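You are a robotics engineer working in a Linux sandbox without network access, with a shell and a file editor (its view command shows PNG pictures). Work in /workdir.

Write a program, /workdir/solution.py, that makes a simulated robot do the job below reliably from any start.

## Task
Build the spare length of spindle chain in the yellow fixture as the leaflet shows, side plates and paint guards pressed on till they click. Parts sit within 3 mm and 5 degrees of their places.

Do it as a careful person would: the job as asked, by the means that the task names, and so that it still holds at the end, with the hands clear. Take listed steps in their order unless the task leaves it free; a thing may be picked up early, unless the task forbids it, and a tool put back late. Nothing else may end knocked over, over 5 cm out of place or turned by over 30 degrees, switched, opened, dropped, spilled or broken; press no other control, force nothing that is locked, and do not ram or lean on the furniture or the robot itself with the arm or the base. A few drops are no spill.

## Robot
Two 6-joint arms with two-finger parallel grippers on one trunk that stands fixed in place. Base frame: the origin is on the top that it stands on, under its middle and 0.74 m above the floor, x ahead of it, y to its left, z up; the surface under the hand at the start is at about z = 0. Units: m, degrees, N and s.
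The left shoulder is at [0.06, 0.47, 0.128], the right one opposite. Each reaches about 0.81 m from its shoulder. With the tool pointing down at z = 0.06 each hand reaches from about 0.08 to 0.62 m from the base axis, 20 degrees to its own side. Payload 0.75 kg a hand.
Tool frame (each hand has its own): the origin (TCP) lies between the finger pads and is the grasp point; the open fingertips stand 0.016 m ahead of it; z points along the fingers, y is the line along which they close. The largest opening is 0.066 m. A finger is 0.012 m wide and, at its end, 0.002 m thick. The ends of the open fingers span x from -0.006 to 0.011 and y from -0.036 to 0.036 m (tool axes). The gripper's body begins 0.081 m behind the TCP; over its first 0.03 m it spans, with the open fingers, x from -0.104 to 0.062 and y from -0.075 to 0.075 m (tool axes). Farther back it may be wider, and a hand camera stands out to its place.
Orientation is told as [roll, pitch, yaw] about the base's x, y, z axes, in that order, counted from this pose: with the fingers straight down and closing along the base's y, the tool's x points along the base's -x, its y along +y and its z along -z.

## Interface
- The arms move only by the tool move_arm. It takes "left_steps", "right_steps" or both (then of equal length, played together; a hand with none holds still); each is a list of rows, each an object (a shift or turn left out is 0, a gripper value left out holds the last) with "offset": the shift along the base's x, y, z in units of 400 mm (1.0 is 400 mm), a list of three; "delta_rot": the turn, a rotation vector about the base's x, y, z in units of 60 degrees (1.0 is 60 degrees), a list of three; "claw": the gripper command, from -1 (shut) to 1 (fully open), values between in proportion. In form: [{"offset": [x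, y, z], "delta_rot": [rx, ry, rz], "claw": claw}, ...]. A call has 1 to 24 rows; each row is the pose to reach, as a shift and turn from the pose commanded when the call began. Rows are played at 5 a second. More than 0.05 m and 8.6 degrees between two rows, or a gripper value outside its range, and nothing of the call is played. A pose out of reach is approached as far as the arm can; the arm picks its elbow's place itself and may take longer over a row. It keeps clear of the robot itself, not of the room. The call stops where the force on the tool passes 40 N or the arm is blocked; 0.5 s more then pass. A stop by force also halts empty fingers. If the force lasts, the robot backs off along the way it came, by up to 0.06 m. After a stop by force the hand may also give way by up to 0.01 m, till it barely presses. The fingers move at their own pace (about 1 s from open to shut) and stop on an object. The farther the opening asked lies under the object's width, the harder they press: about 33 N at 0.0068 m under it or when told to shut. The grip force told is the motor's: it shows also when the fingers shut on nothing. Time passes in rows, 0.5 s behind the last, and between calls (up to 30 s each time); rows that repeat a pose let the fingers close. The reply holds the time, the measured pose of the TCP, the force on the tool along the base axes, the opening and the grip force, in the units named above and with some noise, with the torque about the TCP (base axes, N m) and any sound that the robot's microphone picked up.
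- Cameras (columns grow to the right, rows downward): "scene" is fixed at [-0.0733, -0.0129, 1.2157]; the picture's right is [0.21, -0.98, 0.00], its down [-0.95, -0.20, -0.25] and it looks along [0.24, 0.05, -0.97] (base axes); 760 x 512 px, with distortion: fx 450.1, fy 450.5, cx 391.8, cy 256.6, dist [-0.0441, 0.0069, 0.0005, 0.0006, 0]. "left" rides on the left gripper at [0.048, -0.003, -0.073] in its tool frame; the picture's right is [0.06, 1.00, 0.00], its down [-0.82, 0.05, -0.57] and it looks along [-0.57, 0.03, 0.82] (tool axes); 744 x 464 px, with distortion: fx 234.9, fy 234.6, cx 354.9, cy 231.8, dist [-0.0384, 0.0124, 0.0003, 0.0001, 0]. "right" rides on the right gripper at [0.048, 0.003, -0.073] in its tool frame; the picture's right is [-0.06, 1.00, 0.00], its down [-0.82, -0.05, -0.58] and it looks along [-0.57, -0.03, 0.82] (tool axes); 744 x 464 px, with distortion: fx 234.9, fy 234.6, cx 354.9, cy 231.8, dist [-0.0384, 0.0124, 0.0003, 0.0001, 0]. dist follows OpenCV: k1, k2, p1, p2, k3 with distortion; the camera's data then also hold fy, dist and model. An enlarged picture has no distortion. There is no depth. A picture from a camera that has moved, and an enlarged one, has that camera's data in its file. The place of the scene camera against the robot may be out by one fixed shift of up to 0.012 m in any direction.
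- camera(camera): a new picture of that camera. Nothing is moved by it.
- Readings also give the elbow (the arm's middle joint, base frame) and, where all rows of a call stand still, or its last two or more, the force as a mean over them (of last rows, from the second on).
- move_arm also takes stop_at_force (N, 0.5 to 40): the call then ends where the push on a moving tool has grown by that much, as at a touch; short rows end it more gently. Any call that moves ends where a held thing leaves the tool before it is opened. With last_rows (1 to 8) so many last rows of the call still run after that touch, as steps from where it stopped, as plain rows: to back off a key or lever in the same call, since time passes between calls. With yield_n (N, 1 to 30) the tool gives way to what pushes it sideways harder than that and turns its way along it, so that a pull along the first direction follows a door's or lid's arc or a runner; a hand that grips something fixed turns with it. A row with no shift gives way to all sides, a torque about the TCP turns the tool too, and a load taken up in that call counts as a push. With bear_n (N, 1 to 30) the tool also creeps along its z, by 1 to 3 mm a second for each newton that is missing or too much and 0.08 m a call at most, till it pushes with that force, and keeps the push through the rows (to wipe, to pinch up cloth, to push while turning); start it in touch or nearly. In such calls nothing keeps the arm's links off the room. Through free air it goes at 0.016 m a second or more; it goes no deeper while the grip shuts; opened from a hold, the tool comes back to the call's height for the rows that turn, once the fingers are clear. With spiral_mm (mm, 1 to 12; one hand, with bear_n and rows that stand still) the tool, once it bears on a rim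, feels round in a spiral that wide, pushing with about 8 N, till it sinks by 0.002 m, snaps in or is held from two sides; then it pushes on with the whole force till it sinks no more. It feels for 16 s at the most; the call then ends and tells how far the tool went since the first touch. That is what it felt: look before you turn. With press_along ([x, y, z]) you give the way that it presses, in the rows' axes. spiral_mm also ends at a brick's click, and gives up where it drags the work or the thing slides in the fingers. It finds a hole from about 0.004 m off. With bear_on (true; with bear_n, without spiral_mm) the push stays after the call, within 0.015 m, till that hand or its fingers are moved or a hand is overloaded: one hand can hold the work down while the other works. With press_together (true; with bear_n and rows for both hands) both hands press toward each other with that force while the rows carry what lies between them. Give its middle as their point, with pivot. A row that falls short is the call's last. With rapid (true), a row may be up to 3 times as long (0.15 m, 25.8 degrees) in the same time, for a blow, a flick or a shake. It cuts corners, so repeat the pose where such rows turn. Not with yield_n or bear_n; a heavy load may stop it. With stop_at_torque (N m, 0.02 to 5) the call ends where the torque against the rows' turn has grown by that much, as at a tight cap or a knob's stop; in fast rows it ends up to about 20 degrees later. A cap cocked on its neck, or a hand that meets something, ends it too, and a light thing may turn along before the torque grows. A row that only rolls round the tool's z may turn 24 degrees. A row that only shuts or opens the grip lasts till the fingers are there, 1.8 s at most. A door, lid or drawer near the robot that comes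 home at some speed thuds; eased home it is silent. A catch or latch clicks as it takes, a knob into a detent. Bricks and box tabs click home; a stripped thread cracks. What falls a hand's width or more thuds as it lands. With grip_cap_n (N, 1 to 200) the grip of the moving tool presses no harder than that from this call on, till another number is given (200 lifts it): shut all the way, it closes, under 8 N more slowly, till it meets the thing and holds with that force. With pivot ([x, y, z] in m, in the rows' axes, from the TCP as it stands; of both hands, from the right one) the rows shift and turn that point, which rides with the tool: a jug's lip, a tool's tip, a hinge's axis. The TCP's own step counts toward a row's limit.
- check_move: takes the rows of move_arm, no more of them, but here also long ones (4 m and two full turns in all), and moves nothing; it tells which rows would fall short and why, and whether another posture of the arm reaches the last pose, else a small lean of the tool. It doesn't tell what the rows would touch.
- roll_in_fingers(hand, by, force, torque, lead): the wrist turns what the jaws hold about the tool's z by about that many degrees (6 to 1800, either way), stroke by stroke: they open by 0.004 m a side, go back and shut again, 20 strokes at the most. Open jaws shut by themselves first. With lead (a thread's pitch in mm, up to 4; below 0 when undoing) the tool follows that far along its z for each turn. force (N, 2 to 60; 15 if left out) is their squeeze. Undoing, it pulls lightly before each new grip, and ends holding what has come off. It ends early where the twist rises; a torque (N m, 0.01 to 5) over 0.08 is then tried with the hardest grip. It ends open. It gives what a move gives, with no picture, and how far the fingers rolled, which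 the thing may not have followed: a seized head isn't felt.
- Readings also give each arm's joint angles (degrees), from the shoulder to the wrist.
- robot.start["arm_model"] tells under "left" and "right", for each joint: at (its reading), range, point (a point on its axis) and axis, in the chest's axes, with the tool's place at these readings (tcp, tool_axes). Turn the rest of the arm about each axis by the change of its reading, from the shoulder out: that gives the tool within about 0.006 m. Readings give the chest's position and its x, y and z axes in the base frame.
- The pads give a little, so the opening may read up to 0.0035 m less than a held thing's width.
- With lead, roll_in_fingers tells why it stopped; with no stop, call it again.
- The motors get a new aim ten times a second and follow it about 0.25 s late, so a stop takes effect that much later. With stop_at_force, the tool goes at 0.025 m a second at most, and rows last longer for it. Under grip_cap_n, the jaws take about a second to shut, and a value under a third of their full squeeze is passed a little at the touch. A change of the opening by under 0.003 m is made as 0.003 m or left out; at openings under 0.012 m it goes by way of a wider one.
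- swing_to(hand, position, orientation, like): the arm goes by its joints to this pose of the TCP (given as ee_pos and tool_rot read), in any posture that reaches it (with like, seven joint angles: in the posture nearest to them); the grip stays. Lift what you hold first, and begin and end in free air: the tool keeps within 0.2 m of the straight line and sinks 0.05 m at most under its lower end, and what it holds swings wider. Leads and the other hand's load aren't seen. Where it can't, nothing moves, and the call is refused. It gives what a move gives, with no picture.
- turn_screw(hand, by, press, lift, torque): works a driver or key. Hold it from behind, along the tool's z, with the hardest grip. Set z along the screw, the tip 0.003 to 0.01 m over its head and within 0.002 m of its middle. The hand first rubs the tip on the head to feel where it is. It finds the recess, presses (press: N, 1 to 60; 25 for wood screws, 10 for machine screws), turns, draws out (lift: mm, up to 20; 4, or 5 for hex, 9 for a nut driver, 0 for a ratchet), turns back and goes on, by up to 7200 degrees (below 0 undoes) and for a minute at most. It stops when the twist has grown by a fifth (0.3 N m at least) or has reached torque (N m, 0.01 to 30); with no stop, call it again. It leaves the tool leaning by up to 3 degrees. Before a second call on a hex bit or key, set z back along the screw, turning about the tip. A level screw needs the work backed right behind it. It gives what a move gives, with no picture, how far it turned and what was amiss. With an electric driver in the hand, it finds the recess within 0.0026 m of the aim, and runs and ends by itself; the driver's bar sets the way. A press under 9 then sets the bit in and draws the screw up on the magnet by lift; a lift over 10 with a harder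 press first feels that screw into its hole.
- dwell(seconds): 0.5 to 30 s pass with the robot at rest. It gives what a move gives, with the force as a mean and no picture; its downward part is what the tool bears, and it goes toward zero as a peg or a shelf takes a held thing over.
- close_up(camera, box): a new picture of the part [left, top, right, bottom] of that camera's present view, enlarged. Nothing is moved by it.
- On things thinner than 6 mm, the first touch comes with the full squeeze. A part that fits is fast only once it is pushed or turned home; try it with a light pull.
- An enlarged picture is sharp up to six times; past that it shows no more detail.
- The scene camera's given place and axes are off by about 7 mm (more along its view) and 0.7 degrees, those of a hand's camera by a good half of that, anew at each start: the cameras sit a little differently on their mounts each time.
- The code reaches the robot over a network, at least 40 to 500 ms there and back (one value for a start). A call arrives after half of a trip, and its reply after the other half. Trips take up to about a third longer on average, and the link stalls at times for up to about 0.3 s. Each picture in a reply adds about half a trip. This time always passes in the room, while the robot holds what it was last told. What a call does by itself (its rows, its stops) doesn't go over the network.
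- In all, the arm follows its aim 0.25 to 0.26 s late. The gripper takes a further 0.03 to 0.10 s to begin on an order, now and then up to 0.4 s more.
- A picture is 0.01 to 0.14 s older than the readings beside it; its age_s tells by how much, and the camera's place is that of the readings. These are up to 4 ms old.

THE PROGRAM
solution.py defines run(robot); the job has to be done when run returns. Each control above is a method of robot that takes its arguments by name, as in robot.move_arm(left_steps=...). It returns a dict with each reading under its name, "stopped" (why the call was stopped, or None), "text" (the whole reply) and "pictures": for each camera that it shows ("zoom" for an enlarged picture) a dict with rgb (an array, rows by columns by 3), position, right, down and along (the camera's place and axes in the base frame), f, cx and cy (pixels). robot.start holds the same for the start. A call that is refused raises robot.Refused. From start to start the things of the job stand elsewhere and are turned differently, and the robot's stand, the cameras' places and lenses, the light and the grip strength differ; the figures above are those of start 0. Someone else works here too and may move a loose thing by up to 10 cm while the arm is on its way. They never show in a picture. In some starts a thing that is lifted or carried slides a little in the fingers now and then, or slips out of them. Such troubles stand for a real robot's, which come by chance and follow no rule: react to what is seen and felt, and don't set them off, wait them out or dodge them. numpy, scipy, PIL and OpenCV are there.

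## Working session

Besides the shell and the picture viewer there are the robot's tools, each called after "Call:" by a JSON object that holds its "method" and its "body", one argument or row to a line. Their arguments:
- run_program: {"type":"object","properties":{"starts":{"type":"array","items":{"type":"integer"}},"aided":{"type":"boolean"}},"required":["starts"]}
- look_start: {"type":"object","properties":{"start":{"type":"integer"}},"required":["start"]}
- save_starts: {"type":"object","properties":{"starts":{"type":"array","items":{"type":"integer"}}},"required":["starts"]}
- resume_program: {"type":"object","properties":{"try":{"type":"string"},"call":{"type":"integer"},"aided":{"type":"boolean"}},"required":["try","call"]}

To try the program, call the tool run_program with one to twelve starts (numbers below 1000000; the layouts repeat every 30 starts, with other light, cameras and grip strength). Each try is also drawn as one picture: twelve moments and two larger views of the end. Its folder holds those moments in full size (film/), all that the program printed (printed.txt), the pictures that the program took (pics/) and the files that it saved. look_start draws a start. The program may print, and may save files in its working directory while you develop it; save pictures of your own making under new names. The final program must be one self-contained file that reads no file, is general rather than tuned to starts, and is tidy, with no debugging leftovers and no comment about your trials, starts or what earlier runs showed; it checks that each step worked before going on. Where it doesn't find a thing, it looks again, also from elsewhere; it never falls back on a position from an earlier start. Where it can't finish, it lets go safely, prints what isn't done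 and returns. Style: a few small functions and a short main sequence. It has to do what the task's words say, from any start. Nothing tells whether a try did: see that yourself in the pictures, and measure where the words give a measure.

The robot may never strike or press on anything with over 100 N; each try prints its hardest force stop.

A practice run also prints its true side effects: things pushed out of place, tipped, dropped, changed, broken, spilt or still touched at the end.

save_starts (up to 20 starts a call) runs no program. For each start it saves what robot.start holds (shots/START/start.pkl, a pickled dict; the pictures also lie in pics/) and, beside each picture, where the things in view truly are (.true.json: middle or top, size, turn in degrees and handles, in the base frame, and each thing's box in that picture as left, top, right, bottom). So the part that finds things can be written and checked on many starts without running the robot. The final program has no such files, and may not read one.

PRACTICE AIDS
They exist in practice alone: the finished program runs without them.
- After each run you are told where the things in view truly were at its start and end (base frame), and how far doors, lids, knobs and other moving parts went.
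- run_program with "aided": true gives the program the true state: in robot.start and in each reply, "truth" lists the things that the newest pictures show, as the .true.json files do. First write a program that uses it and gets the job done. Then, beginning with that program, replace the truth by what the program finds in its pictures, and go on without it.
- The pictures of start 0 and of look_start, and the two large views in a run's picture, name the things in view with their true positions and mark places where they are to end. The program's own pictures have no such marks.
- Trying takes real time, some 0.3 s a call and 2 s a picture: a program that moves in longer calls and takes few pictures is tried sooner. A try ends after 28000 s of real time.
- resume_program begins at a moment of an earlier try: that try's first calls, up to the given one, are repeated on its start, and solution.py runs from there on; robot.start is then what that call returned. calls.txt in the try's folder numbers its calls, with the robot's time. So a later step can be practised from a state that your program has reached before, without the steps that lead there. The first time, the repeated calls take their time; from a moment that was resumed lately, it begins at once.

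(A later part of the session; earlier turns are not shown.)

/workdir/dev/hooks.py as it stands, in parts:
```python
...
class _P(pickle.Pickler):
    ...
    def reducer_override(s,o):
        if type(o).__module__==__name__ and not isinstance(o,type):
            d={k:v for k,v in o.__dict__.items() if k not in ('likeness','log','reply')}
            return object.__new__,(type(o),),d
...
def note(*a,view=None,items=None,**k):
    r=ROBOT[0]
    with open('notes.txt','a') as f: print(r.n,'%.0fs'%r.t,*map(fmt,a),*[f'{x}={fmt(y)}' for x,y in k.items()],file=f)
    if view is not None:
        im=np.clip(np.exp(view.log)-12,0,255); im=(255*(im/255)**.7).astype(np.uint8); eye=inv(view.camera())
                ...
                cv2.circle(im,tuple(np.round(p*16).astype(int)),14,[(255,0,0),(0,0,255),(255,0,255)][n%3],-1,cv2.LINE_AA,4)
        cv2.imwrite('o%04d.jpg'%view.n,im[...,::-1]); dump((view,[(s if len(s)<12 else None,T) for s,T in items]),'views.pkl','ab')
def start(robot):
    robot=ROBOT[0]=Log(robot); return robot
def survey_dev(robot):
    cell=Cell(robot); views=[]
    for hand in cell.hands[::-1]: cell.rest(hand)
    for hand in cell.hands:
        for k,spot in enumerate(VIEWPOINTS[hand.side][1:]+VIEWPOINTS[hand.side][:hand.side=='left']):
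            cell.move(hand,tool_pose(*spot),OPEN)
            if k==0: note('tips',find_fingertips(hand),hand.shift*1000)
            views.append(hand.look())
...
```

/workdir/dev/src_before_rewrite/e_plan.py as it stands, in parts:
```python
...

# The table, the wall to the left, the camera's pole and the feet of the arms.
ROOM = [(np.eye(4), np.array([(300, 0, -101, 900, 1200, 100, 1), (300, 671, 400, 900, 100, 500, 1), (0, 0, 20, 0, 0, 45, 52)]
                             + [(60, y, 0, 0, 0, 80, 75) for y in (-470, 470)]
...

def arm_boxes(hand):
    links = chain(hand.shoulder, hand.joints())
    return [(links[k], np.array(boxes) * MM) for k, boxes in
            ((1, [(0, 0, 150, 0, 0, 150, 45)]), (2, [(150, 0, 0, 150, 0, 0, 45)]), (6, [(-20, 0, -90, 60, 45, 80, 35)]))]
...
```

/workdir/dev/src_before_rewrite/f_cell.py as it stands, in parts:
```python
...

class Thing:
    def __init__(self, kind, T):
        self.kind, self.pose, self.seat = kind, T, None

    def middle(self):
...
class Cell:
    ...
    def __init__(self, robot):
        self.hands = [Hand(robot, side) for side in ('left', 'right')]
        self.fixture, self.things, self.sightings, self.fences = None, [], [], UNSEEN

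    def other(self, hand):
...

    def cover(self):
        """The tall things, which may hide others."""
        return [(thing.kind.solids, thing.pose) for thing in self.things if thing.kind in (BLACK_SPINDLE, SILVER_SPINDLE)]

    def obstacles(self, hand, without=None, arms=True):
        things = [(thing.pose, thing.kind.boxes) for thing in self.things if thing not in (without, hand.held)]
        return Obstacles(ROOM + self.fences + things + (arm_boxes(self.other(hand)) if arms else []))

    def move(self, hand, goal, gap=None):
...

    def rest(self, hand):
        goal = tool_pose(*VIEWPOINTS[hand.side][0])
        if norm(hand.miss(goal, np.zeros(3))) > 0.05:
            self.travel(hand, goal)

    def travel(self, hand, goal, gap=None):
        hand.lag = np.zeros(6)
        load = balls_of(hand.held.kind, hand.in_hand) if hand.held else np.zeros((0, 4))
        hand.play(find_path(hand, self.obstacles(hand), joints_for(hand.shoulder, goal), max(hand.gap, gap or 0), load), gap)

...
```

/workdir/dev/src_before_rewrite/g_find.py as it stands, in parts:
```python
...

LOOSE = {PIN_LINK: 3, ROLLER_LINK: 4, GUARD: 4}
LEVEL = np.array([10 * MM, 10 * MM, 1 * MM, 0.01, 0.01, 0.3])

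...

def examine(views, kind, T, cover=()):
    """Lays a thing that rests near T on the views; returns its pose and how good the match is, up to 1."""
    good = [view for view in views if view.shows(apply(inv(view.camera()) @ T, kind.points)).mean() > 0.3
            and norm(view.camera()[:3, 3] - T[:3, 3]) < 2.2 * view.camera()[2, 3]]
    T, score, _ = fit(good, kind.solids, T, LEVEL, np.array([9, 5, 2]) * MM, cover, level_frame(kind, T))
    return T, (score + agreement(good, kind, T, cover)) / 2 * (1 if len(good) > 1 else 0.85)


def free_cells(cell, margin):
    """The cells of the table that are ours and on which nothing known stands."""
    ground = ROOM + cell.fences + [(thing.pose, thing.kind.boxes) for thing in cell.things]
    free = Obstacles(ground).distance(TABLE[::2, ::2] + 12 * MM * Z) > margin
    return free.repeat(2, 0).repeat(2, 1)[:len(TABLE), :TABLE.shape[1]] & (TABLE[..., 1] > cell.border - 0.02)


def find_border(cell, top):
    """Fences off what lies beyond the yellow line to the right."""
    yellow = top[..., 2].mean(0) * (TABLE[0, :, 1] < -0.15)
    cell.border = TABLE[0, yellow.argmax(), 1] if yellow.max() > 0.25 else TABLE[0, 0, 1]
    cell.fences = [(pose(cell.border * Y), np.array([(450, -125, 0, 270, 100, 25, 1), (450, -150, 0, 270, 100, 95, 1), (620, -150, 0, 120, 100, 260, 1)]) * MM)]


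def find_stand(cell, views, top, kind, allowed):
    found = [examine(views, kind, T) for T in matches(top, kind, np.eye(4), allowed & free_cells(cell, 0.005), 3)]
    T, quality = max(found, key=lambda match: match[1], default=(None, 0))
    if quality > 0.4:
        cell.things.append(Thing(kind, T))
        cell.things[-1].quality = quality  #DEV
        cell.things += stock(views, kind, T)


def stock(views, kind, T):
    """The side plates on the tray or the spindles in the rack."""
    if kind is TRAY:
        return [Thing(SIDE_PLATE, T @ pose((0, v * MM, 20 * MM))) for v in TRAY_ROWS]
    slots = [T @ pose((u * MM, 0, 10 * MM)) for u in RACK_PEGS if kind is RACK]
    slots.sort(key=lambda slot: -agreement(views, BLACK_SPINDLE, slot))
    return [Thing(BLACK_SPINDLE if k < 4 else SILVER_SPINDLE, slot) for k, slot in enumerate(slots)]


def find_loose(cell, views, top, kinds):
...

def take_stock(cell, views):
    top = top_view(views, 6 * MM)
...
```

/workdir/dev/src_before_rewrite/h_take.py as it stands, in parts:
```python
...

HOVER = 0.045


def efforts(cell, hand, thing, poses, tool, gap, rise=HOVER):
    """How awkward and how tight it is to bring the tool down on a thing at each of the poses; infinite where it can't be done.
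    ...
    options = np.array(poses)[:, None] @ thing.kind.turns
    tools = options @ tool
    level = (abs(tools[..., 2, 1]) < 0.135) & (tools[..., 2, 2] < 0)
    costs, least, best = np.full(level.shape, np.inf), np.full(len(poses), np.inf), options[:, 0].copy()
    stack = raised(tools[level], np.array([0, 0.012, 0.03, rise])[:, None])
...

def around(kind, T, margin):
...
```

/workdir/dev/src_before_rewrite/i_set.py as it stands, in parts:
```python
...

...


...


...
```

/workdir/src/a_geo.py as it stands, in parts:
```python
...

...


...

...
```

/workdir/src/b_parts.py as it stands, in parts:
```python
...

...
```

View /workdir/pics/m.png

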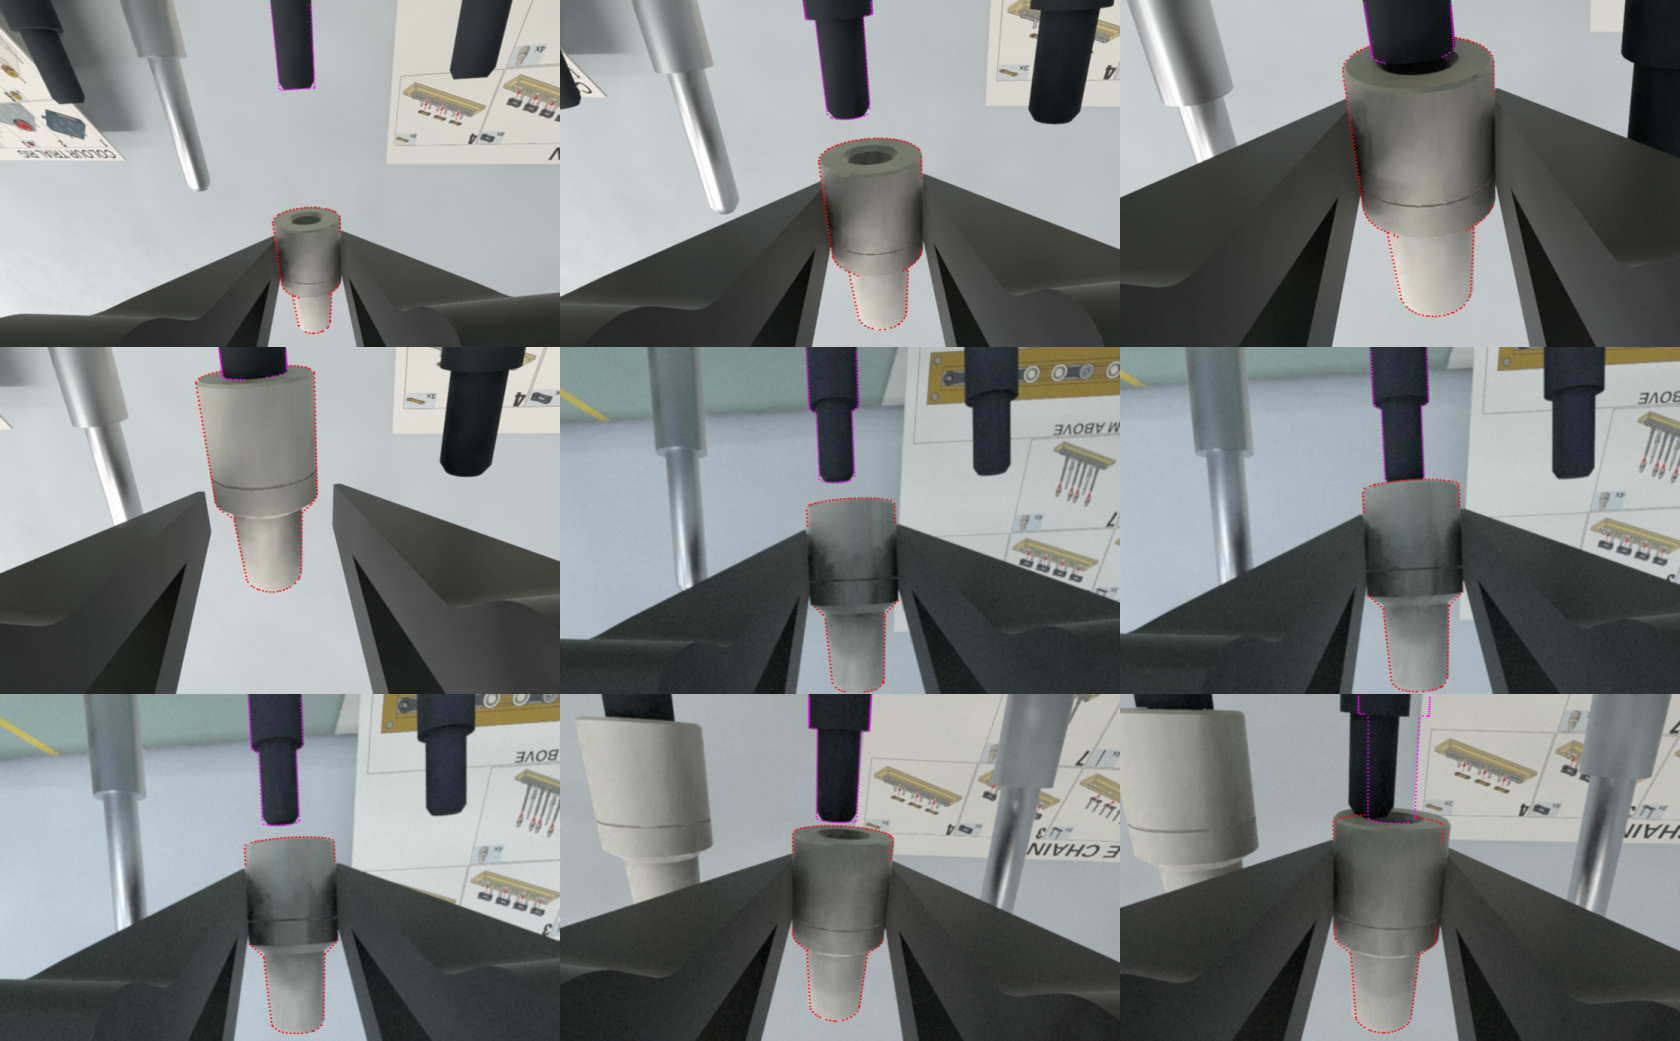

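```bash
cd /workdir && python3 - <<'E'
import sys; sys.path.insert(0,'dev')
from ed import sub
sub('b_parts.py',"[lathe([(r, a), (r, b)], DARK) for r, a, b in ((7, 0, 22), (5.5, 22, 117), (4, 117, 133))],",
"[lathe(profile, DARK) for profile in ([(7, 0), (7, 22)], [(5.5, 22), (5.5, 117)], [(4, 117), (4, 131.3), (3, 133)])],")
sub('b_parts.py',"lathe([(10, 0), (10, 22), (7, 25)], LIGHT)","lathe([(9.3, 0), (10, 0.7), (10, 22), (7, 25)], LIGHT)")
sub('b_parts.py','''class Kind:''','''def presses(contact, closings, tilts):
    """Poses in which the lowest edge of the shut fingertips meets the contact point."""
    return np.array([Hold(contact, closing * Z, 0, 0, tilt, 0).tool @ pose(-4 * MM * np.sign(tilt) * X) for closing in closings for tilt in tilts])


class Kind:''')
sub('b_parts.py',"presses=[hold for a in (0, 45, 90, 135) for hold in grips((0, 0, 3), a * Z, 0, 0, TILTS[:5])])","presses=presses((0, 0, 3), range(0, 180, 15), TILTS[:5]))")
sub('b_parts.py',"presses=grips((0, 0, 42), 0 * Z, 0, 0, TILTS[:3]))","presses=presses((0, 0, 42), [0], TILTS[:7]))")
sub('b_parts.py',"holds=(), spare=(), presses=()):","holds=(), spare=(), presses=None):")
open('src/b_parts.py','a').write("STANDS = (RACK, TRAY, LEAFLET)\n")

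# hand
sub('d_hand.py','''        self.held, self.in_hand, self.aim = None, None, None
''','''        self.held, self.in_hand, self.aim, self.clicked = None, None, None, False
''')
sub('d_hand.py','''        self.gap, self.reply = reply[self.side + '_finger_gap'], reply
''','''        self.gap, self.reply = reply[self.side + '_finger_gap'], reply
        self.clicked |= any(sound in str(reply.get('heard')) for sound in ('snap', 'click'))
''')
sub('d_hand.py','''        aims = reads - SAG * loads(reads) + (FRICTION + GEARING * abs(loads(reads))) * ways[1:] - self.lag
        if self.aim is None:
''','''        self.follow(reads - SAG * loads(reads) + (FRICTION + GEARING * abs(loads(reads))) * ways[1:] - self.lag, gap, **options)

    def follow(self, aims, gap=None, **options):
        """Sends rows of aimed joint angles. A stop is trouble unless one was asked for."""
        if self.aim is None:
''')
sub('d_hand.py','''                self.aim = None
                raise Trouble(f"the''','''                self.aim = None
                if options:
                    return
                raise Trouble(f"the''')
sub('d_hand.py','''    def bear(self, force, rows, **options):
        """Presses straight down."""
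        self.send([{}] * rows, bear_n=force, press_along=[0, 0, -1], **options)
        self.aim = None

    def force(self):
        return np.array(self.reply[self.side + '_ft_force'])
''','''    def feel_in(self):
        """Bears down lightly and feels round for the way in."""
        self.send([{}] * 3, bear_n=5, press_along=[0, 0, -1], spiral_mm=2.5)
        self.aim = None

    def force(self):  #DEV
        return np.array(self.reply[self.side + '_ft_force'])  #DEV
''')
sub('d_hand.py','''    def miss(self''','''    def lift(self, height, pace=0.012, **options):
        self.line(raised(self.tool(), height), pace, **options)

    def part(self):
        """The pose of what the fingers hold."""
        return self.tool() @ self.in_hand

    def miss(self''')
sub('d_hand.py','''        self.send([claw(gap)])
''','''        self.send([claw(gap)])
        self.aim = None if self.reply['stopped'] else self.aim
''')

# room
sub('e_plan.py','''# The table, the wall to the left, the camera's pole and the feet of the arms.
ROOM = [(np.eye(4), np.array([(300, 0, -101, 900, 1200, 100, 1), (300, 671, 400, 900, 100, 500, 1), (0, 0, 20, 0, 0, 45, 52)]''',
'''TOP = [(np.eye(4), np.array([(300, 0, -101, 900, 1200, 100, 1)]) * MM)]
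# The wall to the left, the feet of the arms and the camera's pole.
ROOM = [(np.eye(4), np.array([(300, 671, 400, 900, 100, 500, 1), (0, 0, 20, 0, 0, 45, 52)]''')
sub('e_plan.py','''

def arm_boxes''','''
    def room(self, balls):
        return (self.distance(balls[..., :3]) - balls[..., 3]).min(-1)


def arm_boxes''')
sub('f_cell.py','''        self.kind, self.pose, self.seat = kind, T, None
''','''        self.kind, self.pose, self.seat, self.loose = kind, T, None, True
''')
sub('f_cell.py','''class Thing:
''','''class Thing:
    """seat is a part's pose on the fixture once it has been set in; it is loose till nothing more is to be done to it."""

''')
sub('f_cell.py','''        self.fixture, self.things, self.sightings, self.fences = None, [], [], UNSEEN
''','''        self.fixture, self.things, self.sightings, self.fences, self.border = None, [], [], [], None
''')
sub('f_cell.py','''    def cover(self):
        """The tall things, which may hide others."""
        return [(thing.kind.solids, thing.pose) for thing in self.things if thing.kind in (BLACK_SPINDLE, SILVER_SPINDLE)]

    def obstacles(self, hand, without=None, arms=True):
        things = [(thing.pose, thing.kind.boxes) for thing in self.things if thing not in (without, hand.held)]
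        return Obstacles(ROOM + self.fences + things + (arm_boxes(self.other(hand)) if arms else []))
''','''    def free(self, kind):
        return [thing for thing in self.all(kind) if thing.seat is None]

    def missing(self):
        return [kind for kind in NEEDED if len(self.all(kind)) < NEEDED[kind]]

    def seats(self, step):
        """The poses that a step of the leaflet has still to fill."""
        taken = [thing.seat[0, 3] for thing in self.all(step.kind) if thing.seat is not None]
        return [self.fixture.pose @ pose((u * MM, 0, step.height * MM)) for u in step.places if all(abs(u * MM - t) > 0.01 for t in taken)]

    def cover(self):
        """The tall things, which may hide others."""
        return [(thing.kind.solids, thing.pose) for thing in self.things if thing.kind in SPINDLES]

    def standing(self, without=()):
        """The boxes of all that stands on the table."""
        return ROOM + self.fences + [(thing.pose, thing.kind.boxes) for thing in self.things if thing not in without]

    def obstacles(self, hand, without=None, arms=True):
        unseen = [] if all(self.all(kind) for kind in STANDS) else UNSEEN
        return Obstacles(TOP + self.standing((without, hand.held)) + unseen + (arm_boxes(self.other(hand)) if arms else []))
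''')
sub('f_cell.py','''        load = balls_of(hand.held.kind, hand.in_hand) if hand.held else np.zeros((0, 4))
''','''        slid = [hand.in_hand, hand.in_hand @ pose(-0.015 * Z)] if hand.held else []
        load = np.concatenate([np.zeros((0, 4))] + [balls_of(hand.held.kind, T) for T in slid])
''')
sub('c_see.py','axis=2) < 0.02] = 0','axis=2) < 0.028] = 0')

s=open('src/g_find.py').read()
head=s[:s.index('def examine')].replace("LOOSE = {PIN_LINK: 3, ROLLER_LINK: 4, GUARD: 4}\n","")
open('src/g_find.py','w').write(head+'''def examine(views, kind, T, cover=()):
    """Lays a thing that rests near T on the views; returns its pose and how good the match is, up to 1."""
    good = [view for view in views if view.shows(apply(inv(view.camera()) @ T, kind.points)).mean() > 0.3
            and norm(view.camera()[:3, 3] - T[:3, 3]) < 2.2 * view.camera()[2, 3]]
    T, score, _ = fit(good, kind.solids, T, LEVEL, np.array([9, 5, 2]) * MM, cover, level_frame(kind, T))
    colour = score - agreement(good, BLACK_SPINDLE, T, cover) if kind is SILVER_SPINDLE else agreement(good, kind, T, cover)
    return T, (score + colour) / 2 * (1 if len(good) > 1 else 0.85)


def free_cells(cell):
    """The cells of the table that are ours and on which nothing known stands."""
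    free = Obstacles(cell.standing()).distance(TABLE[::2, ::2] + 10 * MM * Z) > 4 * MM
    return free.repeat(2, 0).repeat(2, 1)[:len(TABLE), :TABLE.shape[1]] & (TABLE[..., 1] > cell.border - 0.02)


def find_border(cell, top):
    """Fences off what lies beyond the yellow line to the right."""
    yellow = top[..., 2].mean(0) * (TABLE[0, :, 1] < -0.15)
    cell.border = TABLE[0, yellow.argmax(), 1] if yellow.max() > 0.25 else TABLE[0, 0, 1]
    boxes = np.array([(450, -125, 0, 270, 100, 25, 1), (450, -150, 0, 270, 100, 95, 1), (620, -150, 0, 120, 100, 260, 1)])
    cell.fences = [(pose(cell.border * Y), boxes * MM)]


def find_stands(cell, views, top, known):
    """Adds the rack, the tray and the leaflet; one that the views do not show stays as it was known."""
    for kind, allowed in zip(STANDS, (area(0.2, 0.7, -1, 1), area(0, 0.5, -1, 1), area(0.4, 0.7, -0.2, 0.55))):
        before = [thing.pose for thing in known if thing.kind is kind]
        found = [examine(views, kind, T, cell.cover()) for T in before + matches(top, kind, np.eye(4), allowed & free_cells(cell), 3)]
        T, quality = max(found + [(T, 0.41) for T in before], key=lambda match: match[1], default=(None, 0))
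        if quality > 0.4:
            cell.things.append(Thing(kind, T))
            cell.things[-1].quality = quality  #DEV


def slots(cell):
    """The kinds and poses of the parts that the tray and the rack may hold."""
    return ([(SIDE_PLATE, tray.pose @ pose((0, v * MM, 20 * MM))) for tray in cell.all(TRAY) for v in TRAY_ROWS]
            + [(kind, rack.pose @ pose((u * MM, 0, 10 * MM))) for rack in cell.all(RACK) for u in RACK_PEGS for kind in SPINDLES])


def find_parts(cell, views, guesses):
    """Adds the parts that the views show near the guesses, the best matches first, till their numbers are full."""
    found = [(kind, *examine(views, kind, T, cell.cover())) for kind, T in guesses if kind in cell.missing()]
    cell.found = getattr(cell, 'found', []) + found  #DEV
    for kind, T, quality in sorted(found, key=lambda match: -match[2]):
        others = Obstacles(ROOM + [(thing.pose, thing.kind.boxes) for thing in cell.things if thing.kind in NEEDED and thing.seat is None])
        if quality > 0.42 and kind in cell.missing() and others.room(balls_of(kind, T)) > -3 * MM:
            cell.things.append(Thing(kind, T))
            cell.things[-1].quality = quality  #DEV


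def take_stock(cell, views, upset):
    """Finds all anew that is not yet on the fixture; upset lists the kinds that may have fallen over."""
    top, known = top_view(views, 5 * MM), cell.things
    if cell.border is None:
        find_border(cell, top)
    cell.things = [cell.fixture] + [thing for thing in known if thing.seat is not None]
    find_stands(cell, views, top, known)
    find_parts(cell, views, slots(cell))
    allowed, guesses = free_cells(cell), [(thing.kind, thing.pose) for thing in known if thing.seat is None]
    for kind in cell.missing():
        guesses += [(kind, T) for rest in kind.rests[:None if kind in upset else 1] for T in matches(top, kind, rest, allowed, 10)]
    find_parts(cell, views, guesses)
    return top  #DEV


def look_over(cell, hand, scatter):
    """Pictures from the hand's viewpoints, shifted by up to scatter and raised where something stands in the way."""
    views = []
    for place, yaw, tilt in VIEWPOINTS[hand.side][1:] + VIEWPOINTS[hand.side][:hand.side == 'left']:
        shifts = scatter * RANDOM.uniform(-1, 1, (20, 3))
        goals = np.array([tool_pose(np.add(place, (dx, dy, 0.004 * k)), yaw + 500 * turn, tilt) for k, (dx, dy, turn) in enumerate(shifts)])
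        q = joints_for(hand.shoulder, goals)
        good = np.isfinite(strain(q)) & (clearance(hand, cell.obstacles(hand, arms=False), q, OPEN) > 0.015)
        if good.any():
            cell.move(hand, goals[good][0], OPEN)
            if not hand.shift.any():
                find_fingertips(hand)
            views.append(hand.look())
    return views


def survey(cell, upset=()):
    """Looks the table over, and again from elsewhere if something is not found."""
    views = []
    for again in (bool(cell.fixture), True):
        views += [view for hand in cell.hands for view in look_over(cell, hand, 0.06 * again)]
        if not all(any(sighting[0] is hand for sighting in cell.sightings) for hand in cell.hands):
            register(cell, views)
        if cell.fixture:
            take_stock(cell, views, upset)
            note('stock', [(thing.kind.name[:3], *np.round(thing.middle() * 1000).astype(int).tolist(), round(float(getattr(thing, 'quality', 0)), 2)) for thing in cell.things if thing.seat is None])  #DEV
            dump((cell, views), 'survey%d.pkl' % cell.hands[0].robot.n)  #DEV
            if not cell.missing() and all(cell.all(kind) for kind in STANDS):
                return
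''')

s=open('src/h_take.py').read()
head=s[:s.index('def take')]
head=head.replace("HOVER = 0.045\n\n\n","AWKWARD = 6.0\n\n\n").replace("def efforts(cell, hand, thing, poses, tool, gap, rise=HOVER):","def efforts(cell, hand, thing, poses, tool, gap):")
head=head.replace("    tools = options @ tool\n","    tools, heights = options @ tool, np.array([0, 0.012, 0.03, thing.kind.rise])\n")
head=head.replace("np.array([0, 0.012, 0.03, rise])[:, None]","heights[:, None]").replace("np.array([0, 0.012, 0.03, rise])","heights").replace("hold.width + 8 * MM, 0.06)","hold.width + 8 * MM)")
head=head.replace('''def around(''','''def free_places(cell, thing, rests, count=120):
    """Poses chosen by chance in which the thing could rest on the table, clear of all else."""
    places = RANDOM.uniform((0.08, cell.border + 0.04, 0), (0.45, 0.4, 0), (5 * count, 3))
    poses = pose(places, np.outer(RANDOM.uniform(-np.pi, np.pi, len(places)), Z)) @ np.array(rests)[RANDOM.integers(len(rests), size=len(places))]
    balls = balls_of(thing.kind, np.eye(4))
    ground = Obstacles(cell.standing([thing]))
    return [T for T in poses if ground.room(np.c_[apply(T, balls[:, :3]), balls[:, 3]]) > 0.02][:count]


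def find_detour(cell, later, thing, goals):
    """A plan to lay a thing where it can be taken to one of the goals, once the cell is as it will be later."""
    kind, places = thing.kind, free_places(cell, thing, thing.kind.rests[:1])
    ways = [(hold.cost + efforts(later, hand, thing, goals, hold.tool, hold.width + 8 * MM)[0].min(), hand, hold)
            for hand, hold in product(cell.hands, kind.holds)]
    onward = np.min([cost + efforts(later, hand, thing, places, hold.tool, opening(hold))[0]
                     for cost, hand, hold in sorted(ways, key=lambda way: way[0])[:4]], axis=0)
    best = onward.argsort()[:25]
    return best_plan(cell, [thing], np.array(places)[best], kind.holds + kind.spare, onward[best])


def around(''')
open('src/h_take.py','w').write(head+'''def spot(hand, thing, reach, spread, cover=()):
    """Sets the pose of a thing that should be near from a close picture, and tells whether it is there."""
    view = hand.look(around(thing.kind, thing.pose, reach[0] * MM))
    T, score, _ = fit([view], thing.kind.solids, thing.pose, spread, np.array(reach) * MM, cover, level_frame(thing.kind, thing.pose))
    note('spot', thing.kind.name, score, view=view, items=[(thing.kind, T)], step=six(inv(thing.pose) @ T))  #DEV
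    thing.pose = T
    return score > 0.3


def take(cell, plan):
    """Looks at the thing from above and from close by, grips it and lifts it."""
    hand, thing, hold, kind = plan.hand, plan.thing, plan.hold, plan.thing.kind
    note('TAKE', kind.name, hand.side, (kind.holds + kind.spare).index(hold), plan.cost, thing.middle() * 1000, plan.goal[:3, 3] * 1000)  #DEV
    thing.pose = plan.start
    cell.move(hand, raised(thing.pose @ hold.tool, kind.rise), opening(hold))
    for height, reach in ((0.012, (12, 6, 3, 1.5)), (0, (4, 2, 1))):
        if not spot(hand, thing, reach, [5 * MM, 5 * MM, 2 * MM, 0.01, 0.01, 0.1]):
            cell.things.remove(thing)
            raise Trouble(f'a {kind.name} is not where it was')
        hand.line(raised(thing.pose @ hold.tool, height), 0.012)
    hand.set_gap(0)
    note('gripped', hand.gap * 1000, miss=six(inv(thing.pose @ hold.tool) @ hand.tool()))  #DEV
    if not hold.width - 4.5 * MM < hand.gap < hold.width + 2 * MM:
        hand.set_gap(opening(hold))
        raise Trouble(f'the fingers missed a {kind.name}')
    hand.held, hand.in_hand = thing, inv(hand.tool()) @ thing.pose
    hand.in_hand[1, 3] -= apply(hand.in_hand, hold.contact)[1]
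    hand.lift(kind.rise)
    note('lifted', hand.gap * 1000)  #DEV


def let_go(hand):
    thing, hand.held = hand.held, None
    thing.pose = hand.tool() @ hand.in_hand
    hand.set_gap(hand.gap + 9 * MM)
    hand.lift(thing.kind.rise)


def lay_down(cell, hand, goal):
    """Lays what the hand holds on the table."""
    thing = hand.held
    cell.move(hand, raised(goal, thing.kind.rise) @ inv(hand.in_hand))
    find_in_fingers(hand, hand.look(around(thing.kind, hand.part(), 0.02)), (), True)
    hand.line(raised(goal, 8 * MM) @ inv(hand.in_hand), 0.012)
    hand.line(raised(goal, -2 * MM) @ inv(hand.in_hand), 0.004)
    note('laid', F=hand.force(), off=six(inv(goal) @ hand.part()))  #DEV
    let_go(hand)
    thing.pose = goal


def find_in_fingers(hand, view, cover, widely):
    """Sets the pose of the held part in the fingers, in which it may have slid or turned."""
    if hand.gap < 2 * MM:
        raise Trouble(f'a {hand.held.kind.name} has slipped out of the fingers')
    tool, kind, tips = hand.tool(), hand.held.kind, pose(10 * MM * Z)
    guesses = [hand.in_hand]
    if widely:
        guesses += [inv(tool) @ raised(hand.part(), -drop * MM) for drop in (7, 16, 25, 34)[:4 if kind in SPINDLES else 1]]
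        guesses += [tips @ pose(turn=turn * DEG * Y) @ inv(tips) @ hand.in_hand for turn in (-14, 14)]
    spread, reach = IN_FINGERS * (1 + widely), np.array((6, 3, 1.5, 1) if widely else (3, 1.5, 1)) * MM
    fits = [fit([view], kind.solids, tool @ T, spread, reach, cover, inv(T) @ tips) for T in guesses]
    best = np.argmax([score + 0.04 * (k == 0) for k, (_, score, _) in enumerate(fits)])
    note('  in fingers', np.array([f[1] for f in fits]) * 10, best, six(inv(tool) @ fits[best][0] @ inv(hand.in_hand)), hand.gap * 1000)  #DEV
    if fits[best][1] > 0.28:
        hand.in_hand = inv(tool) @ fits[best][0]
    elif not widely:
        find_in_fingers(hand, view, cover, True)
''')
sub('h_take.py','AWKWARD = 6.0\n','AWKWARD = 6.0\nIN_FINGERS = np.array([2 * MM, 0.7 * MM, 2 * MM, 0.03, 0.06, 0.03])\n')

open('src/i_set.py','w').write('''from h_take import *
# ---------------------------------------------------------------- setting a part in

NEAR_SEAT = np.array([(-50, -32, 0), (50, 32, 0), (-50, 32, 0), (50, -32, 0)]) * MM
PUSHES = (10, 15, 20, 25, 29, 33, 36, 39, 46)


def built(cell, seat):
    """The solids of the fixture and of what sits in it, as seen from a seat."""
    things = [(FIXTURE, np.eye(4))] + [(thing.kind, thing.seat) for thing in cell.things if thing.seat is not None]
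    return [solid.at(inv(seat) @ T) for kind, T in things for solid in kind.solids]


def find_seat(view, kind, solids, goal, cover, reach):
    """Where the view shows the seat that should be at the goal. A guard's seat is the tip of a spindle, which may lean."""
    goal, score, _ = fit([view], solids, goal, [2 * MM] * 3 + [0.01] * 3, np.array(reach) * MM, cover)
    if kind is GUARD:
        spindle = [solid.at(pose(-118 * MM * Z)) for solid in BLACK_SPINDLE.solids]
        tip, seen, _ = fit([view], spindle, goal, [2 * MM, 2 * MM, 0.5 * MM, 0.01, 0.01, 1e-4], np.array([8, 4, 2, 1]) * MM, cover)
        note('  tip', seen, six(inv(goal) @ tip))  #DEV
        goal = pose(tip[:3, 3] - goal[:3, 3]) @ goal if seen > 0.45 else goal
    note('  seat', score)  #DEV
    return goal


def measure(hand, solids, goal, widely=False):
    """Finds the held part in the fingers and returns the pose of its seat, both from one picture."""
    kind = hand.held.kind
    view = hand.look(np.r_[around(kind, hand.part(), (6 + 8 * widely) * MM), apply(goal, NEAR_SEAT)])
    find_in_fingers(hand, view, [(solids, goal)], widely)
    seen = find_seat(view, kind, solids, goal, [(kind.solids, hand.part())], (6, 3, 1.5, 1)[not widely:])
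    note('measure', view=view, items=[(kind, hand.part()), (solids, seen)], seat=six(inv(goal) @ seen), off=six(inv(seen) @ hand.part()))  #DEV
    return seen


def height(hand, goal):
    """How far the held part is above the goal, in mm."""
    return (hand.part() - goal)[2, 3] / MM


def slide_down(hand, step, goal):
    """Lowers the part from just above its way in, gently at first."""
    hand.lift((step.entry - 7 - height(hand, goal)) * MM, 0.003)
    note('entered', off=six(inv(goal) @ hand.part()), F=hand.force())  #DEV
    if step.kind is PIN_LINK:
        if height(hand, goal) > 1.5:
            hand.feel_in()
            note('SPIRAL', off=six(inv(goal) @ hand.part()), F=hand.force())  #DEV
    elif height(hand, goal) < step.entry - 3:
        hand.lift((-3 - height(hand, goal)) * MM, 0.005, stop_at_force=12)
        note('down', off=six(inv(goal) @ hand.part()), F=hand.force(), stop=hand.reply['stopped'])  #DEV


def set_in(cell, plan, step):
    """Carries the held part over its seat, lowers it in by sight and lets go."""
    hand, goal, seat = plan.hand, plan.goal, inv(cell.fixture.pose) @ plan.goal
    solids = built(cell, seat)
    cell.move(hand, raised(goal, max(step.kind.rise, (step.entry + 25) * MM)) @ inv(hand.in_hand))
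    for attempt in range(5):
        goal = measure(hand, solids, goal, widely=True)
        q = joints_for(hand.shoulder, raised(plan.goal, np.array([0, step.entry * MM])) @ inv(hand.in_hand))
        if np.isinf(strain(q)).any() or clearance(hand, cell.obstacles(hand), q, hand.gap).min() < -2 * MM:
            raise Trouble(f'a {step.kind.name} sits askew in the fingers')
        hand.line(raised(goal, (step.entry + 6) * MM) @ inv(hand.in_hand), 0.008)
        goal = measure(hand, solids, goal)
        aside = np.r_[RANDOM.uniform(-1.2, 1.2, 2) * (attempt > 1), step.entry + 2.5] * MM
        hand.settle(pose(aside) @ goal @ inv(hand.in_hand), hand.in_hand[:3, 3], step.aim * MM)
        hand.clicked = False
        slide_down(hand, step, goal)
        goal = measure(hand, solids, goal)
        if height(hand, goal) < step.proud or hand.clicked:
            let_go(hand)
            return check_seated(cell, plan, solids, goal, seat)
        note('RETRY')  #DEV
        hand.lift((step.entry + 12 - height(hand, goal)) * MM, 0.006)
    raise Trouble(f'a {step.kind.name} does not go in')


def check_seated(cell, plan, solids, goal, seat):
    """Makes sure that the part which was let go sits in its place."""
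    thing, kind = plan.thing, plan.thing.kind
    view = plan.hand.look(around(kind, goal, 0.03))
    goal = find_seat(view, kind, solids, goal, [(kind.solids, goal)], (4, 2, 1))
    T, score, _ = fit([view], kind.solids, goal, [2 * MM] * 3 + [0.05] * 3, np.array([6, 3, 1.5, 1]) * MM, [(solids, goal)])
    off = inv(goal) @ T
    note('PLACED', kind.name, score, view=view, items=[(kind, T), (solids, goal)], off=six(off))  #DEV
    thing.pose = plan.goal @ off
    if score < 0.3 or norm(off[:2, 3]) > 3 * MM or off[2, 3] > (3 + 2 * (kind is GUARD)) * MM or off[2, 2] < np.cos(7 * DEG):
        raise Trouble(f'a {kind.name} does not sit in its place')
    thing.pose, thing.seat, thing.loose = plan.goal, seat, kind.presses is not None and not plan.hand.clicked


def plan_press(cell, thing):
    """The hand, and its pose on the thing, that can press it with the least strain."""
    tools, ways = (thing.kind.turns[:, None] @ thing.kind.presses).reshape(-1, 4, 4), []
    for hand in cell.hands:
        q = joints_for(hand.shoulder, raised(thing.pose @ tools, np.array([[0], [0.025]])))
        costs = strain(q).max(0) + norm(bend(q[0], 30), axis=1) / (3 * DEG) + 4 * np.exp(-(q[1, :, 2] - LOWEST[2]) / (15 * DEG))
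        ways += [(cost, hand, tool, q[:, k]) for k, (cost, tool) in enumerate(zip(costs, tools)) if cost < np.inf]
    for cost, hand, tool, q in sorted(ways, key=lambda way: way[0]):
        if clearance(hand, cell.obstacles(hand, thing, arms=False), q, 0).min() > 2.5 * MM:
            note('PRESS', thing.kind.name, hand.side, cost, q[0] / DEG, bend(q[0], 30) / DEG)  #DEV
            return hand, tool
    raise Trouble(f'no hand can press a {thing.kind.name}')


def press(cell, thing):
    """Presses a part down with the shut fingertips, harder and harder, till it clicks."""
    hand, tool = plan_press(cell, thing)
    seen, others = Thing(thing.kind, thing.pose), [(other.kind.solids, other.pose) for other in cell.things if other.seat is not None and other is not thing]
    cell.move(hand, raised(thing.pose @ tool, 0.025), 0)
    for above, reach in ((8 * MM, (8, 4, 2, 1)), (2 * MM, (3, 1.5, 1))):
        if not spot(hand, seen, reach, [3 * MM, 3 * MM, 2 * MM, 0.01, 0.01, 0.01], others):
            raise Trouble(f'a {thing.kind.name} is not seen in its place')
        hand.line(raised(seen.pose @ tool, above), 0.008)
    hand.settle(raised(seen.pose @ tool, 2 * MM), 16 * MM * Z, 1.2 * MM)
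    hand.clicked = False
    hand.lift(-4 * MM, 0.003)
    touch, q = hand.aim, hand.read
    for before, force in zip((0,) + PUSHES, PUSHES):
        hand.follow(touch + bend(q, [(before + force) / 2, force, force]), stop_at_force=40)
        note('push', force, off=six(inv(seen.pose @ tool) @ hand.tool()), F=hand.force(), heard=hand.reply.get('heard'), stop=hand.reply['stopped'])  #DEV
        if hand.clicked or hand.aim is None or norm(hand.miss(seen.pose @ tool, 16 * MM * Z)) > 0.014:
            break
    if hand.aim is not None:
        hand.follow(touch + bend(q, force * np.array([0.6, 0.3, 0])))
    hand.lift(0.03)
    if not hand.clicked:
        raise Trouble(f'a {thing.kind.name} has not clicked')
    thing.loose = False
''')

open('src/j_main.py','w').write('''from i_set import *
# ---------------------------------------------------------------- the job


def foreseen(cell):
    """The cell as it will be when all spindles stand on the chain."""
    later = copy(cell)
    later.things = ([thing for thing in cell.things if thing.kind not in SPINDLES or thing.seat is not None]
                    + [Thing(step.kind, T) for step in LEAFLET_STEPS if step.kind in SPINDLES for T in cell.seats(step)])
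    return later


def move_aside(cell, later, things, goals):
    """Lays one of the things where it is easier to take; tells whether there was a way to."""
    plan = min((find_detour(cell, later, thing, goals) for thing in things), key=lambda plan: plan.cost, default=Plan())
    if plan.hand:
        take(cell, plan)
        lay_down(cell, plan.hand, plan.goal)
    return bool(plan.hand)


def free_a_guard(cell):
    """Moves a guard that the spindles would box in; tells whether there was one."""
    later = foreseen(cell)
    boxed = [guard for guard in cell.all(GUARD) if best_plan(later, [guard], [guard.pose], GUARD.holds + GUARD.spare).cost > AWKWARD]
    return move_aside(cell, later, boxed, cell.seats(LEAFLET_STEPS[-1]))


def advance(cell, step):
    """Does the next thing that a step of the leaflet needs."""
    for thing in cell.all(step.kind):
        if thing.seat is not None and thing.loose:
            return press(cell, thing)
    if step.kind in cell.missing() or not all(cell.all(kind) for kind in STANDS):
        survey(cell, [step.kind])
    if not cell.free(step.kind):
        raise Trouble(f'a {step.kind.name} is not to be found')
    if step.kind is SILVER_SPINDLE and free_a_guard(cell):
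        return
    plan = best_plan(cell, cell.free(step.kind), cell.seats(step), step.kind.holds)
    if plan.cost > AWKWARD and move_aside(cell, cell, cell.free(step.kind), cell.seats(step)):
        return
    if not plan.hand:
        raise Trouble(f'no hand can bring a {step.kind.name} to its place')
    take(cell, plan)
    set_in(cell, plan, step)


def recover(cell):
    """Lifts the hands clear, and lays down what they still hold."""
    for hand in cell.hands:
        if hand.held:
            hand.set_gap(0)
            if hand.gap < 2 * MM:
                cell.things.remove(hand.held)
                hand.held = None
        if clearance(hand, cell.obstacles(hand), hand.joints()[None], hand.gap)[0] < 0.02:
            hand.lift(0.04)
        if hand.held:
            costs, places = efforts(cell, hand, hand.held, free_places(cell, hand.held, hand.held.kind.rests), inv(hand.in_hand), hand.gap + 9 * MM)
            if costs.min() == np.inf:
                raise Trouble(f'no place to lay a {hand.held.kind.name} down')
            lay_down(cell, hand, places[costs.argmin()])


def persist(cell, done, action, tries=14):
    """Repeats an action till its work is done, recovering from what goes wrong."""
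    failed = False
    for _ in range(tries):
        if done():
            break
        dump(cell, 'cell%d.pkl' % cell.hands[0].robot.n)  #DEV
        try:
            if failed:
                recover(cell)
            failed = False
            action()
        except (Trouble, cell.hands[0].robot.Refused) as trouble:
            print('Trying again:', trouble)
            note('TROUBLE', trouble)  #DEV
            failed = True
    return done()


def left_to_do(cell, step):
    return len(step.places) - sum(not thing.loose for thing in cell.all(step.kind))


def park(cell):
    for hand in cell.hands:
        if hand.held:
            recover(cell)
        cell.rest(hand)


def run(robot):
    robot = start(robot)  #DEV
    cell = Cell(robot)
    cell = resumed(robot) or cell  #DEV
    if persist(cell, lambda: cell.fixture, lambda: park(cell) or survey(cell), 3):
        for step in LEAFLET_STEPS:
            if not persist(cell, lambda: not left_to_do(cell, step), lambda: advance(cell, step)):
                break
    persist(cell, lambda: all(not hand.held and cell.resting(hand) for hand in cell.hands), lambda: park(cell), 4)
    undone = [f'{left_to_do(cell, step)} x {step.kind.name}' for step in LEAFLET_STEPS if left_to_do(cell, step)]
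    print('Not done: ' + ', '.join(undone) if undone else 'The chain is built.')
''')
sub('a_geo.py','from functools import','from copy import copy\nfrom functools import')
sub('a_geo.py','''

class Lost(Trouble):
    """A part is not where it was thought to be."""
''','')
sub('f_cell.py','''    def rest(self, hand):
        goal = tool_pose(*VIEWPOINTS[hand.side][0])
        if norm(hand.miss(goal, np.zeros(3))) > 0.05:
            self.travel(hand, goal)
''','''    def resting(self, hand):
        return norm(hand.miss(tool_pose(*VIEWPOINTS[hand.side][0]), np.zeros(3))) < 0.05

    def rest(self, hand):
        if not self.resting(hand):
            self.travel(hand, tool_pose(*VIEWPOINTS[hand.side][0]))
''')
sub('j_main.py','''    for hand in cell.hands:
        if hand.held:
            recover(cell)
        cell.rest(hand)''','''    for hand in cell.hands[::-1]:
        if hand.held:
            recover(cell)
        cell.rest(hand)''')
E
cat > src/build.py <<'E'
import glob,re,sys
src=''
for f in sorted(glob.glob('/workdir/src/[a-z]_*.py')):
    t=re.sub(r'^from [a-z]_\w+ import \*\n','',open(f).read(),flags=re.M).strip('\n')
    if len(sys.argv)==1:
        t=re.sub(r'^.*#DEV.*\n?','',t,flags=re.M); t=re.sub(r'\n\n\n(?= )','\n\n',t); t=re.sub(r'\n{4,}','\n\n\n',t).strip('\n')
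    src+=t+'\n\n\n'
src=src.rstrip('\n')+'\n'
if len(sys.argv)>1: src+='\n\n'+open('/workdir/dev/hooks.py').read()+(open(sys.argv[1]).read() if sys.argv[1]!='-' else '')
open('/workdir/solution.py','w').write(src); compile(src,'solution.py','exec'); print(src.count('\n'),'lines')
E
python3 - <<'E'
s=open('/workdir/dev/hooks.py').read()
s=s[:s.index('def survey_dev')]+'''RESUME={}
def resumed(robot):
    if robot.start['time']<1: return None
    d,robot.n=RESUME[int(os.getcwd().split('start')[-1])]; cell=undump(f'/workdir/runs/{d}/cell{robot.n}.pkl',robot)
    for h in cell.hands: h.note(robot.start)
    return cell
'''
s=s.replace("if k not in ('likeness','log','reply')","if k not in ('likeness','log','reply','found')")
s=s.replace("    r=ROBOT[0]\n","    r=ROBOT[0]\n    if r is None: return\n")
s=s.replace("dump((view,[(s if len(s)<12 else None,T) for s,T in items]),'views.pkl','ab')","dump((view,[(s if len(s)<12 else None,T) for s,T in items]),'views.pkl','ab')")
open('/workdir/dev/hooks.py','w').write(s)
E
cat > dev/t23.py <<'E'
import sys; sys.path[:0]=['/workdir','/workdir/dev']
from u import *
import solution as M
from solution import *
ims=[]
for a in sys.argv[1:]:
    r,n=a.split(':') if ':' in a else ('009',a); n=int(n)
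    d=f'/workdir/runs/{r}_start{n}'; cell,views=undump(d+'/survey.pkl'); restore(d,views); t=time.process_time()
    for v in views: v.close=False
    cell.things=[]; cell.border=None; cell.fences=[]
    if r=='009': register(cell,views)
    cell.fixture=Thing(FIXTURE,cell.fixture.pose); t1=time.process_time()
    print(a,'t %.1f'%(t1-t),end=' ')
    top=take_stock(cell,views,list(NEEDED) if os.environ.get('UPSET') else ()); print('stands',['%.2f'%x.quality for k in STANDS for x in cell.all(k)],'border %.3f'%cell.border,'t %.1f'%(time.process_time()-t1),'MISSING' if cell.missing() else '')
    tr=truth(n%30)
    for kind in NEEDED:
        c=np.array([t['centre'] for t in tr if t['name']==kind.name]).reshape(-1,3); L=cell.all(kind)
        print('  ',kind.name[:3],len(L),'%.2f'%min([x.quality for x in L],default=0),'%.0f'%max([norm(c-x.middle(),axis=1).min()*1000 for x in L],default=0) if len(c)==NEEDED[kind] else '-',end=';')
    parts=[x for x in cell.things if x.kind in NEEDED]
    rest=[('%.2f'%q+k.name[:2]) for k,T,q in cell.found if all(norm(apply(T,k.middle)[:2]-x.middle()[:2])>.025 for x in parts)]
    rival=[('%.2f'%(q-x.quality)+k.name[:2]+x.kind.name[:2]) for k,T,q in cell.found for x in parts if norm(apply(T,k.middle)[:2]-x.middle()[:2])<.025 and (k is not x.kind or T[:3,2]@x.pose[:3,2]<.8)]
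    print(' next',sorted(rest)[::-1][:2],sorted(rival,key=lambda s:-float(s[:-4]))[:2])
    im=np.clip(top@[[0,0,200],[255,255,255],[255,200,0]]+(1-top.sum(2,keepdims=True))*[0,90,0],0,255).astype(np.uint8)
    for x in cell.things:
        for s in x.kind.solids[:3]:
            p=(apply(x.pose,s.points)[:,:2]-TABLE[0,0,:2])/CELL
            cv2.polylines(im,[cv2.convexHull(np.round(p[:,::-1]).astype(np.int32))],True,(255,0,255) if x.kind is PIN_LINK else (255,0,0))
    ims.append(im[::-1,::-1])
    if r=='009' and not cell.missing(): dump((cell,views),f'/workdir/dev/sv{n}.pkl')
grid(ims,4)
E
python3 src/build.py - && (python3 dev/t23.py 0 1 2 6 7 9 016:1 016:2 > /tmp/a.txt 2>&1 & python3 dev/t23.py 10 12 13 15 16 18 016:9 016:12 > /tmp/b.txt 2>&1; wait; cat /tmp/a.txt /tmp/b.txt)
```

```text
1472 lines
0 t 4.4 stands ['0.65', '0.65', '0.47'] border -0.202 t 12.9 MISSING
   pin 3 0.57 6;   rol 4 0.55 11;   sid 3 0.63 6;   sil 1 0.43 10;   bla 4 0.64 8;   pai 4 0.62 -; next ['0.42si', '0.41si'] ['-0.10piro', '-0.14piro']
1 t 4.1 stands ['0.57', '0.67', '0.57'] border -0.198 t 12.4 MISSING
   pin 3 0.62 3;   rol 4 0.53 2;   sid 3 0.72 5;   sil 0 0.00 0;   bla 4 0.66 7;   pai 4 0.68 -; next ['0.41si', '0.40si'] ['-0.04piro', '-0.09piro']
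2 t 4.3 stands ['0.59', '0.62', '0.62'] border -0.296 t 14.3 MISSING
   pin 3 0.65 4;   rol 4 0.66 5;   sid 3 0.68 8;   sil 1 0.51 9;   bla 4 0.61 6;   pai 4 0.59 -; next ['0.40si', '0.30ro'] ['-0.15piro', '-0.15ropi']
6 t 4.6 stands ['0.58', '0.57', '0.71'] border -0.198 t 14.8 
   pin 3 0.60 8;   rol 4 0.72 7;   sid 3 0.59 9;   sil 2 0.43 470;   bla 4 0.63 9;   pai 4 0.55 -; next ['0.40si', '0.40si'] ['-0.05piro', '-0.13pasi']
7 t 4.5 stands ['0.66', '0.56', '0.58'] border -0.302 t 11.3 
   pin 3 0.69 5;   rol 4 0.70 5;   sid 3 0.68 4;   sil 2 0.50 2;   bla 4 0.56 4;   pai 4 0.77 -; next ['0.34ro', '0.33pi'] ['-0.17piro', '-0.20piro']
9 t 4.6 stands ['0.66', '0.57', '0.75'] border -0.200 t 13.5 
   pin 3 0.57 4;   rol 4 0.65 5;   sid 3 0.64 6;   sil 2 0.43 482;   bla 4 0.64 6;   pai 4 0.71 -; next ['0.41si', '0.39si'] ['-0.13ropi', '-0.14piro']
016:1 t 0.0 stands ['0.65', '0.68', '0.68'] border -0.194 t 12.1 
   pin 3 0.62 7;   rol 4 0.67 7;   sid 3 0.72 8;   sil 2 0.42 7;   bla 4 0.67 8;   pai 4 0.69 -; next ['0.31pi', '0.29pi'] ['-0.11piro', '-0.11piro']
016:2 t 0.0 stands ['0.62', '0.61', '0.60'] border -0.300 t 11.0 
   pin 3 0.66 2;   rol 4 0.69 3;   sid 3 0.69 5;   sil 2 0.44 5;   bla 4 0.70 5;   pai 4 0.64 -; next ['0.27pi', '0.26ro'] ['-0.15piro', '-0.15piro']
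10 t 4.4 stands ['0.66', '0.42', '0.58'] border -0.300 t 11.2 
   pin 3 0.70 4;   rol 4 0.71 3;   sid 3 0.54 110;   sil 2 0.48 5;   bla 4 0.70 4;   pai 4 0.74 -; next ['0.54si', '0.53si'] ['-0.13piro', '-0.17piro']
12 t 4.1 stands ['0.63', '0.61'] border -0.292 t 10.4 
   pin 3 0.69 6;   rol 4 0.70 8;   sid 3 0.68 8;   sil 2 0.42 9;   bla 4 0.72 8;   pai 4 0.64 -; next ['0.53pa', '0.34ro'] ['-0.09piro', '-0.15piro']
13 t 4.1 stands ['0.63', '0.65', '0.61'] border -0.300 t 11.3 
   pin 3 0.67 7;   rol 4 0.72 7;   sid 3 0.67 7;   sil 2 0.49 8;   bla 4 0.81 7;   pai 4 0.73 -; next ['0.24pi', '0.24pa'] ['-0.14piro', '-0.14piro']
15 t 4.4 stands ['0.63', '0.57', '0.61'] border -0.298 t 10.9 MISSING
   pin 2 0.64 12;   rol 4 0.71 12;   sid 3 0.66 12;   sil 2 0.43 12;   bla 4 0.74 13;   pai 4 0.72 -; next ['0.28pi', '0.27ro'] ['-0.06piro', '-0.16piro']
16 t 4.6 stands ['0.59', '0.51', '0.66'] border -0.298 t 13.8 MISSING
   pin 3 0.68 -;   rol 4 0.62 6;   sid 3 0.66 7;   sil 0 0.00 0;   bla 4 0.53 5;   pai 4 0.48 -; next ['0.42si', '0.35si'] ['-0.06piro', '-0.13piro']
18 t 4.7 stands ['0.65', '0.58', '0.42'] border -0.298 t 14.0 MISSING
   pin 3 0.63 6;   rol 4 0.54 5;   sid 3 0.70 8;   sil 1 0.53 11;   bla 4 0.71 9;   pai 4 0.68 -; next ['0.39si', '0.31ro'] ['-0.06piro', '-0.07piro']
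016:9 t 0.0 stands ['0.66', '0.57', '0.75'] border -0.200 t 13.9 
   pin 3 0.59 4;   rol 4 0.66 5;   sid 3 0.65 6;   sil 2 0.43 483;   bla 4 0.71 6;   pai 4 0.71 -; next ['0.41si', '0.38si'] ['-0.11ropi', '-0.11ropi']
016:12 t 0.0 stands ['0.63', '0.60', '0.57'] border -0.292 t 11.6 
   pin 3 0.67 7;   rol 4 0.70 8;   sid 3 0.69 7;   sil 2 0.42 8;   bla 4 0.75 8;   pai 4 0.65 -; next ['0.32ro', '0.27pi'] ['-0.13piro', '-0.14piro']
```

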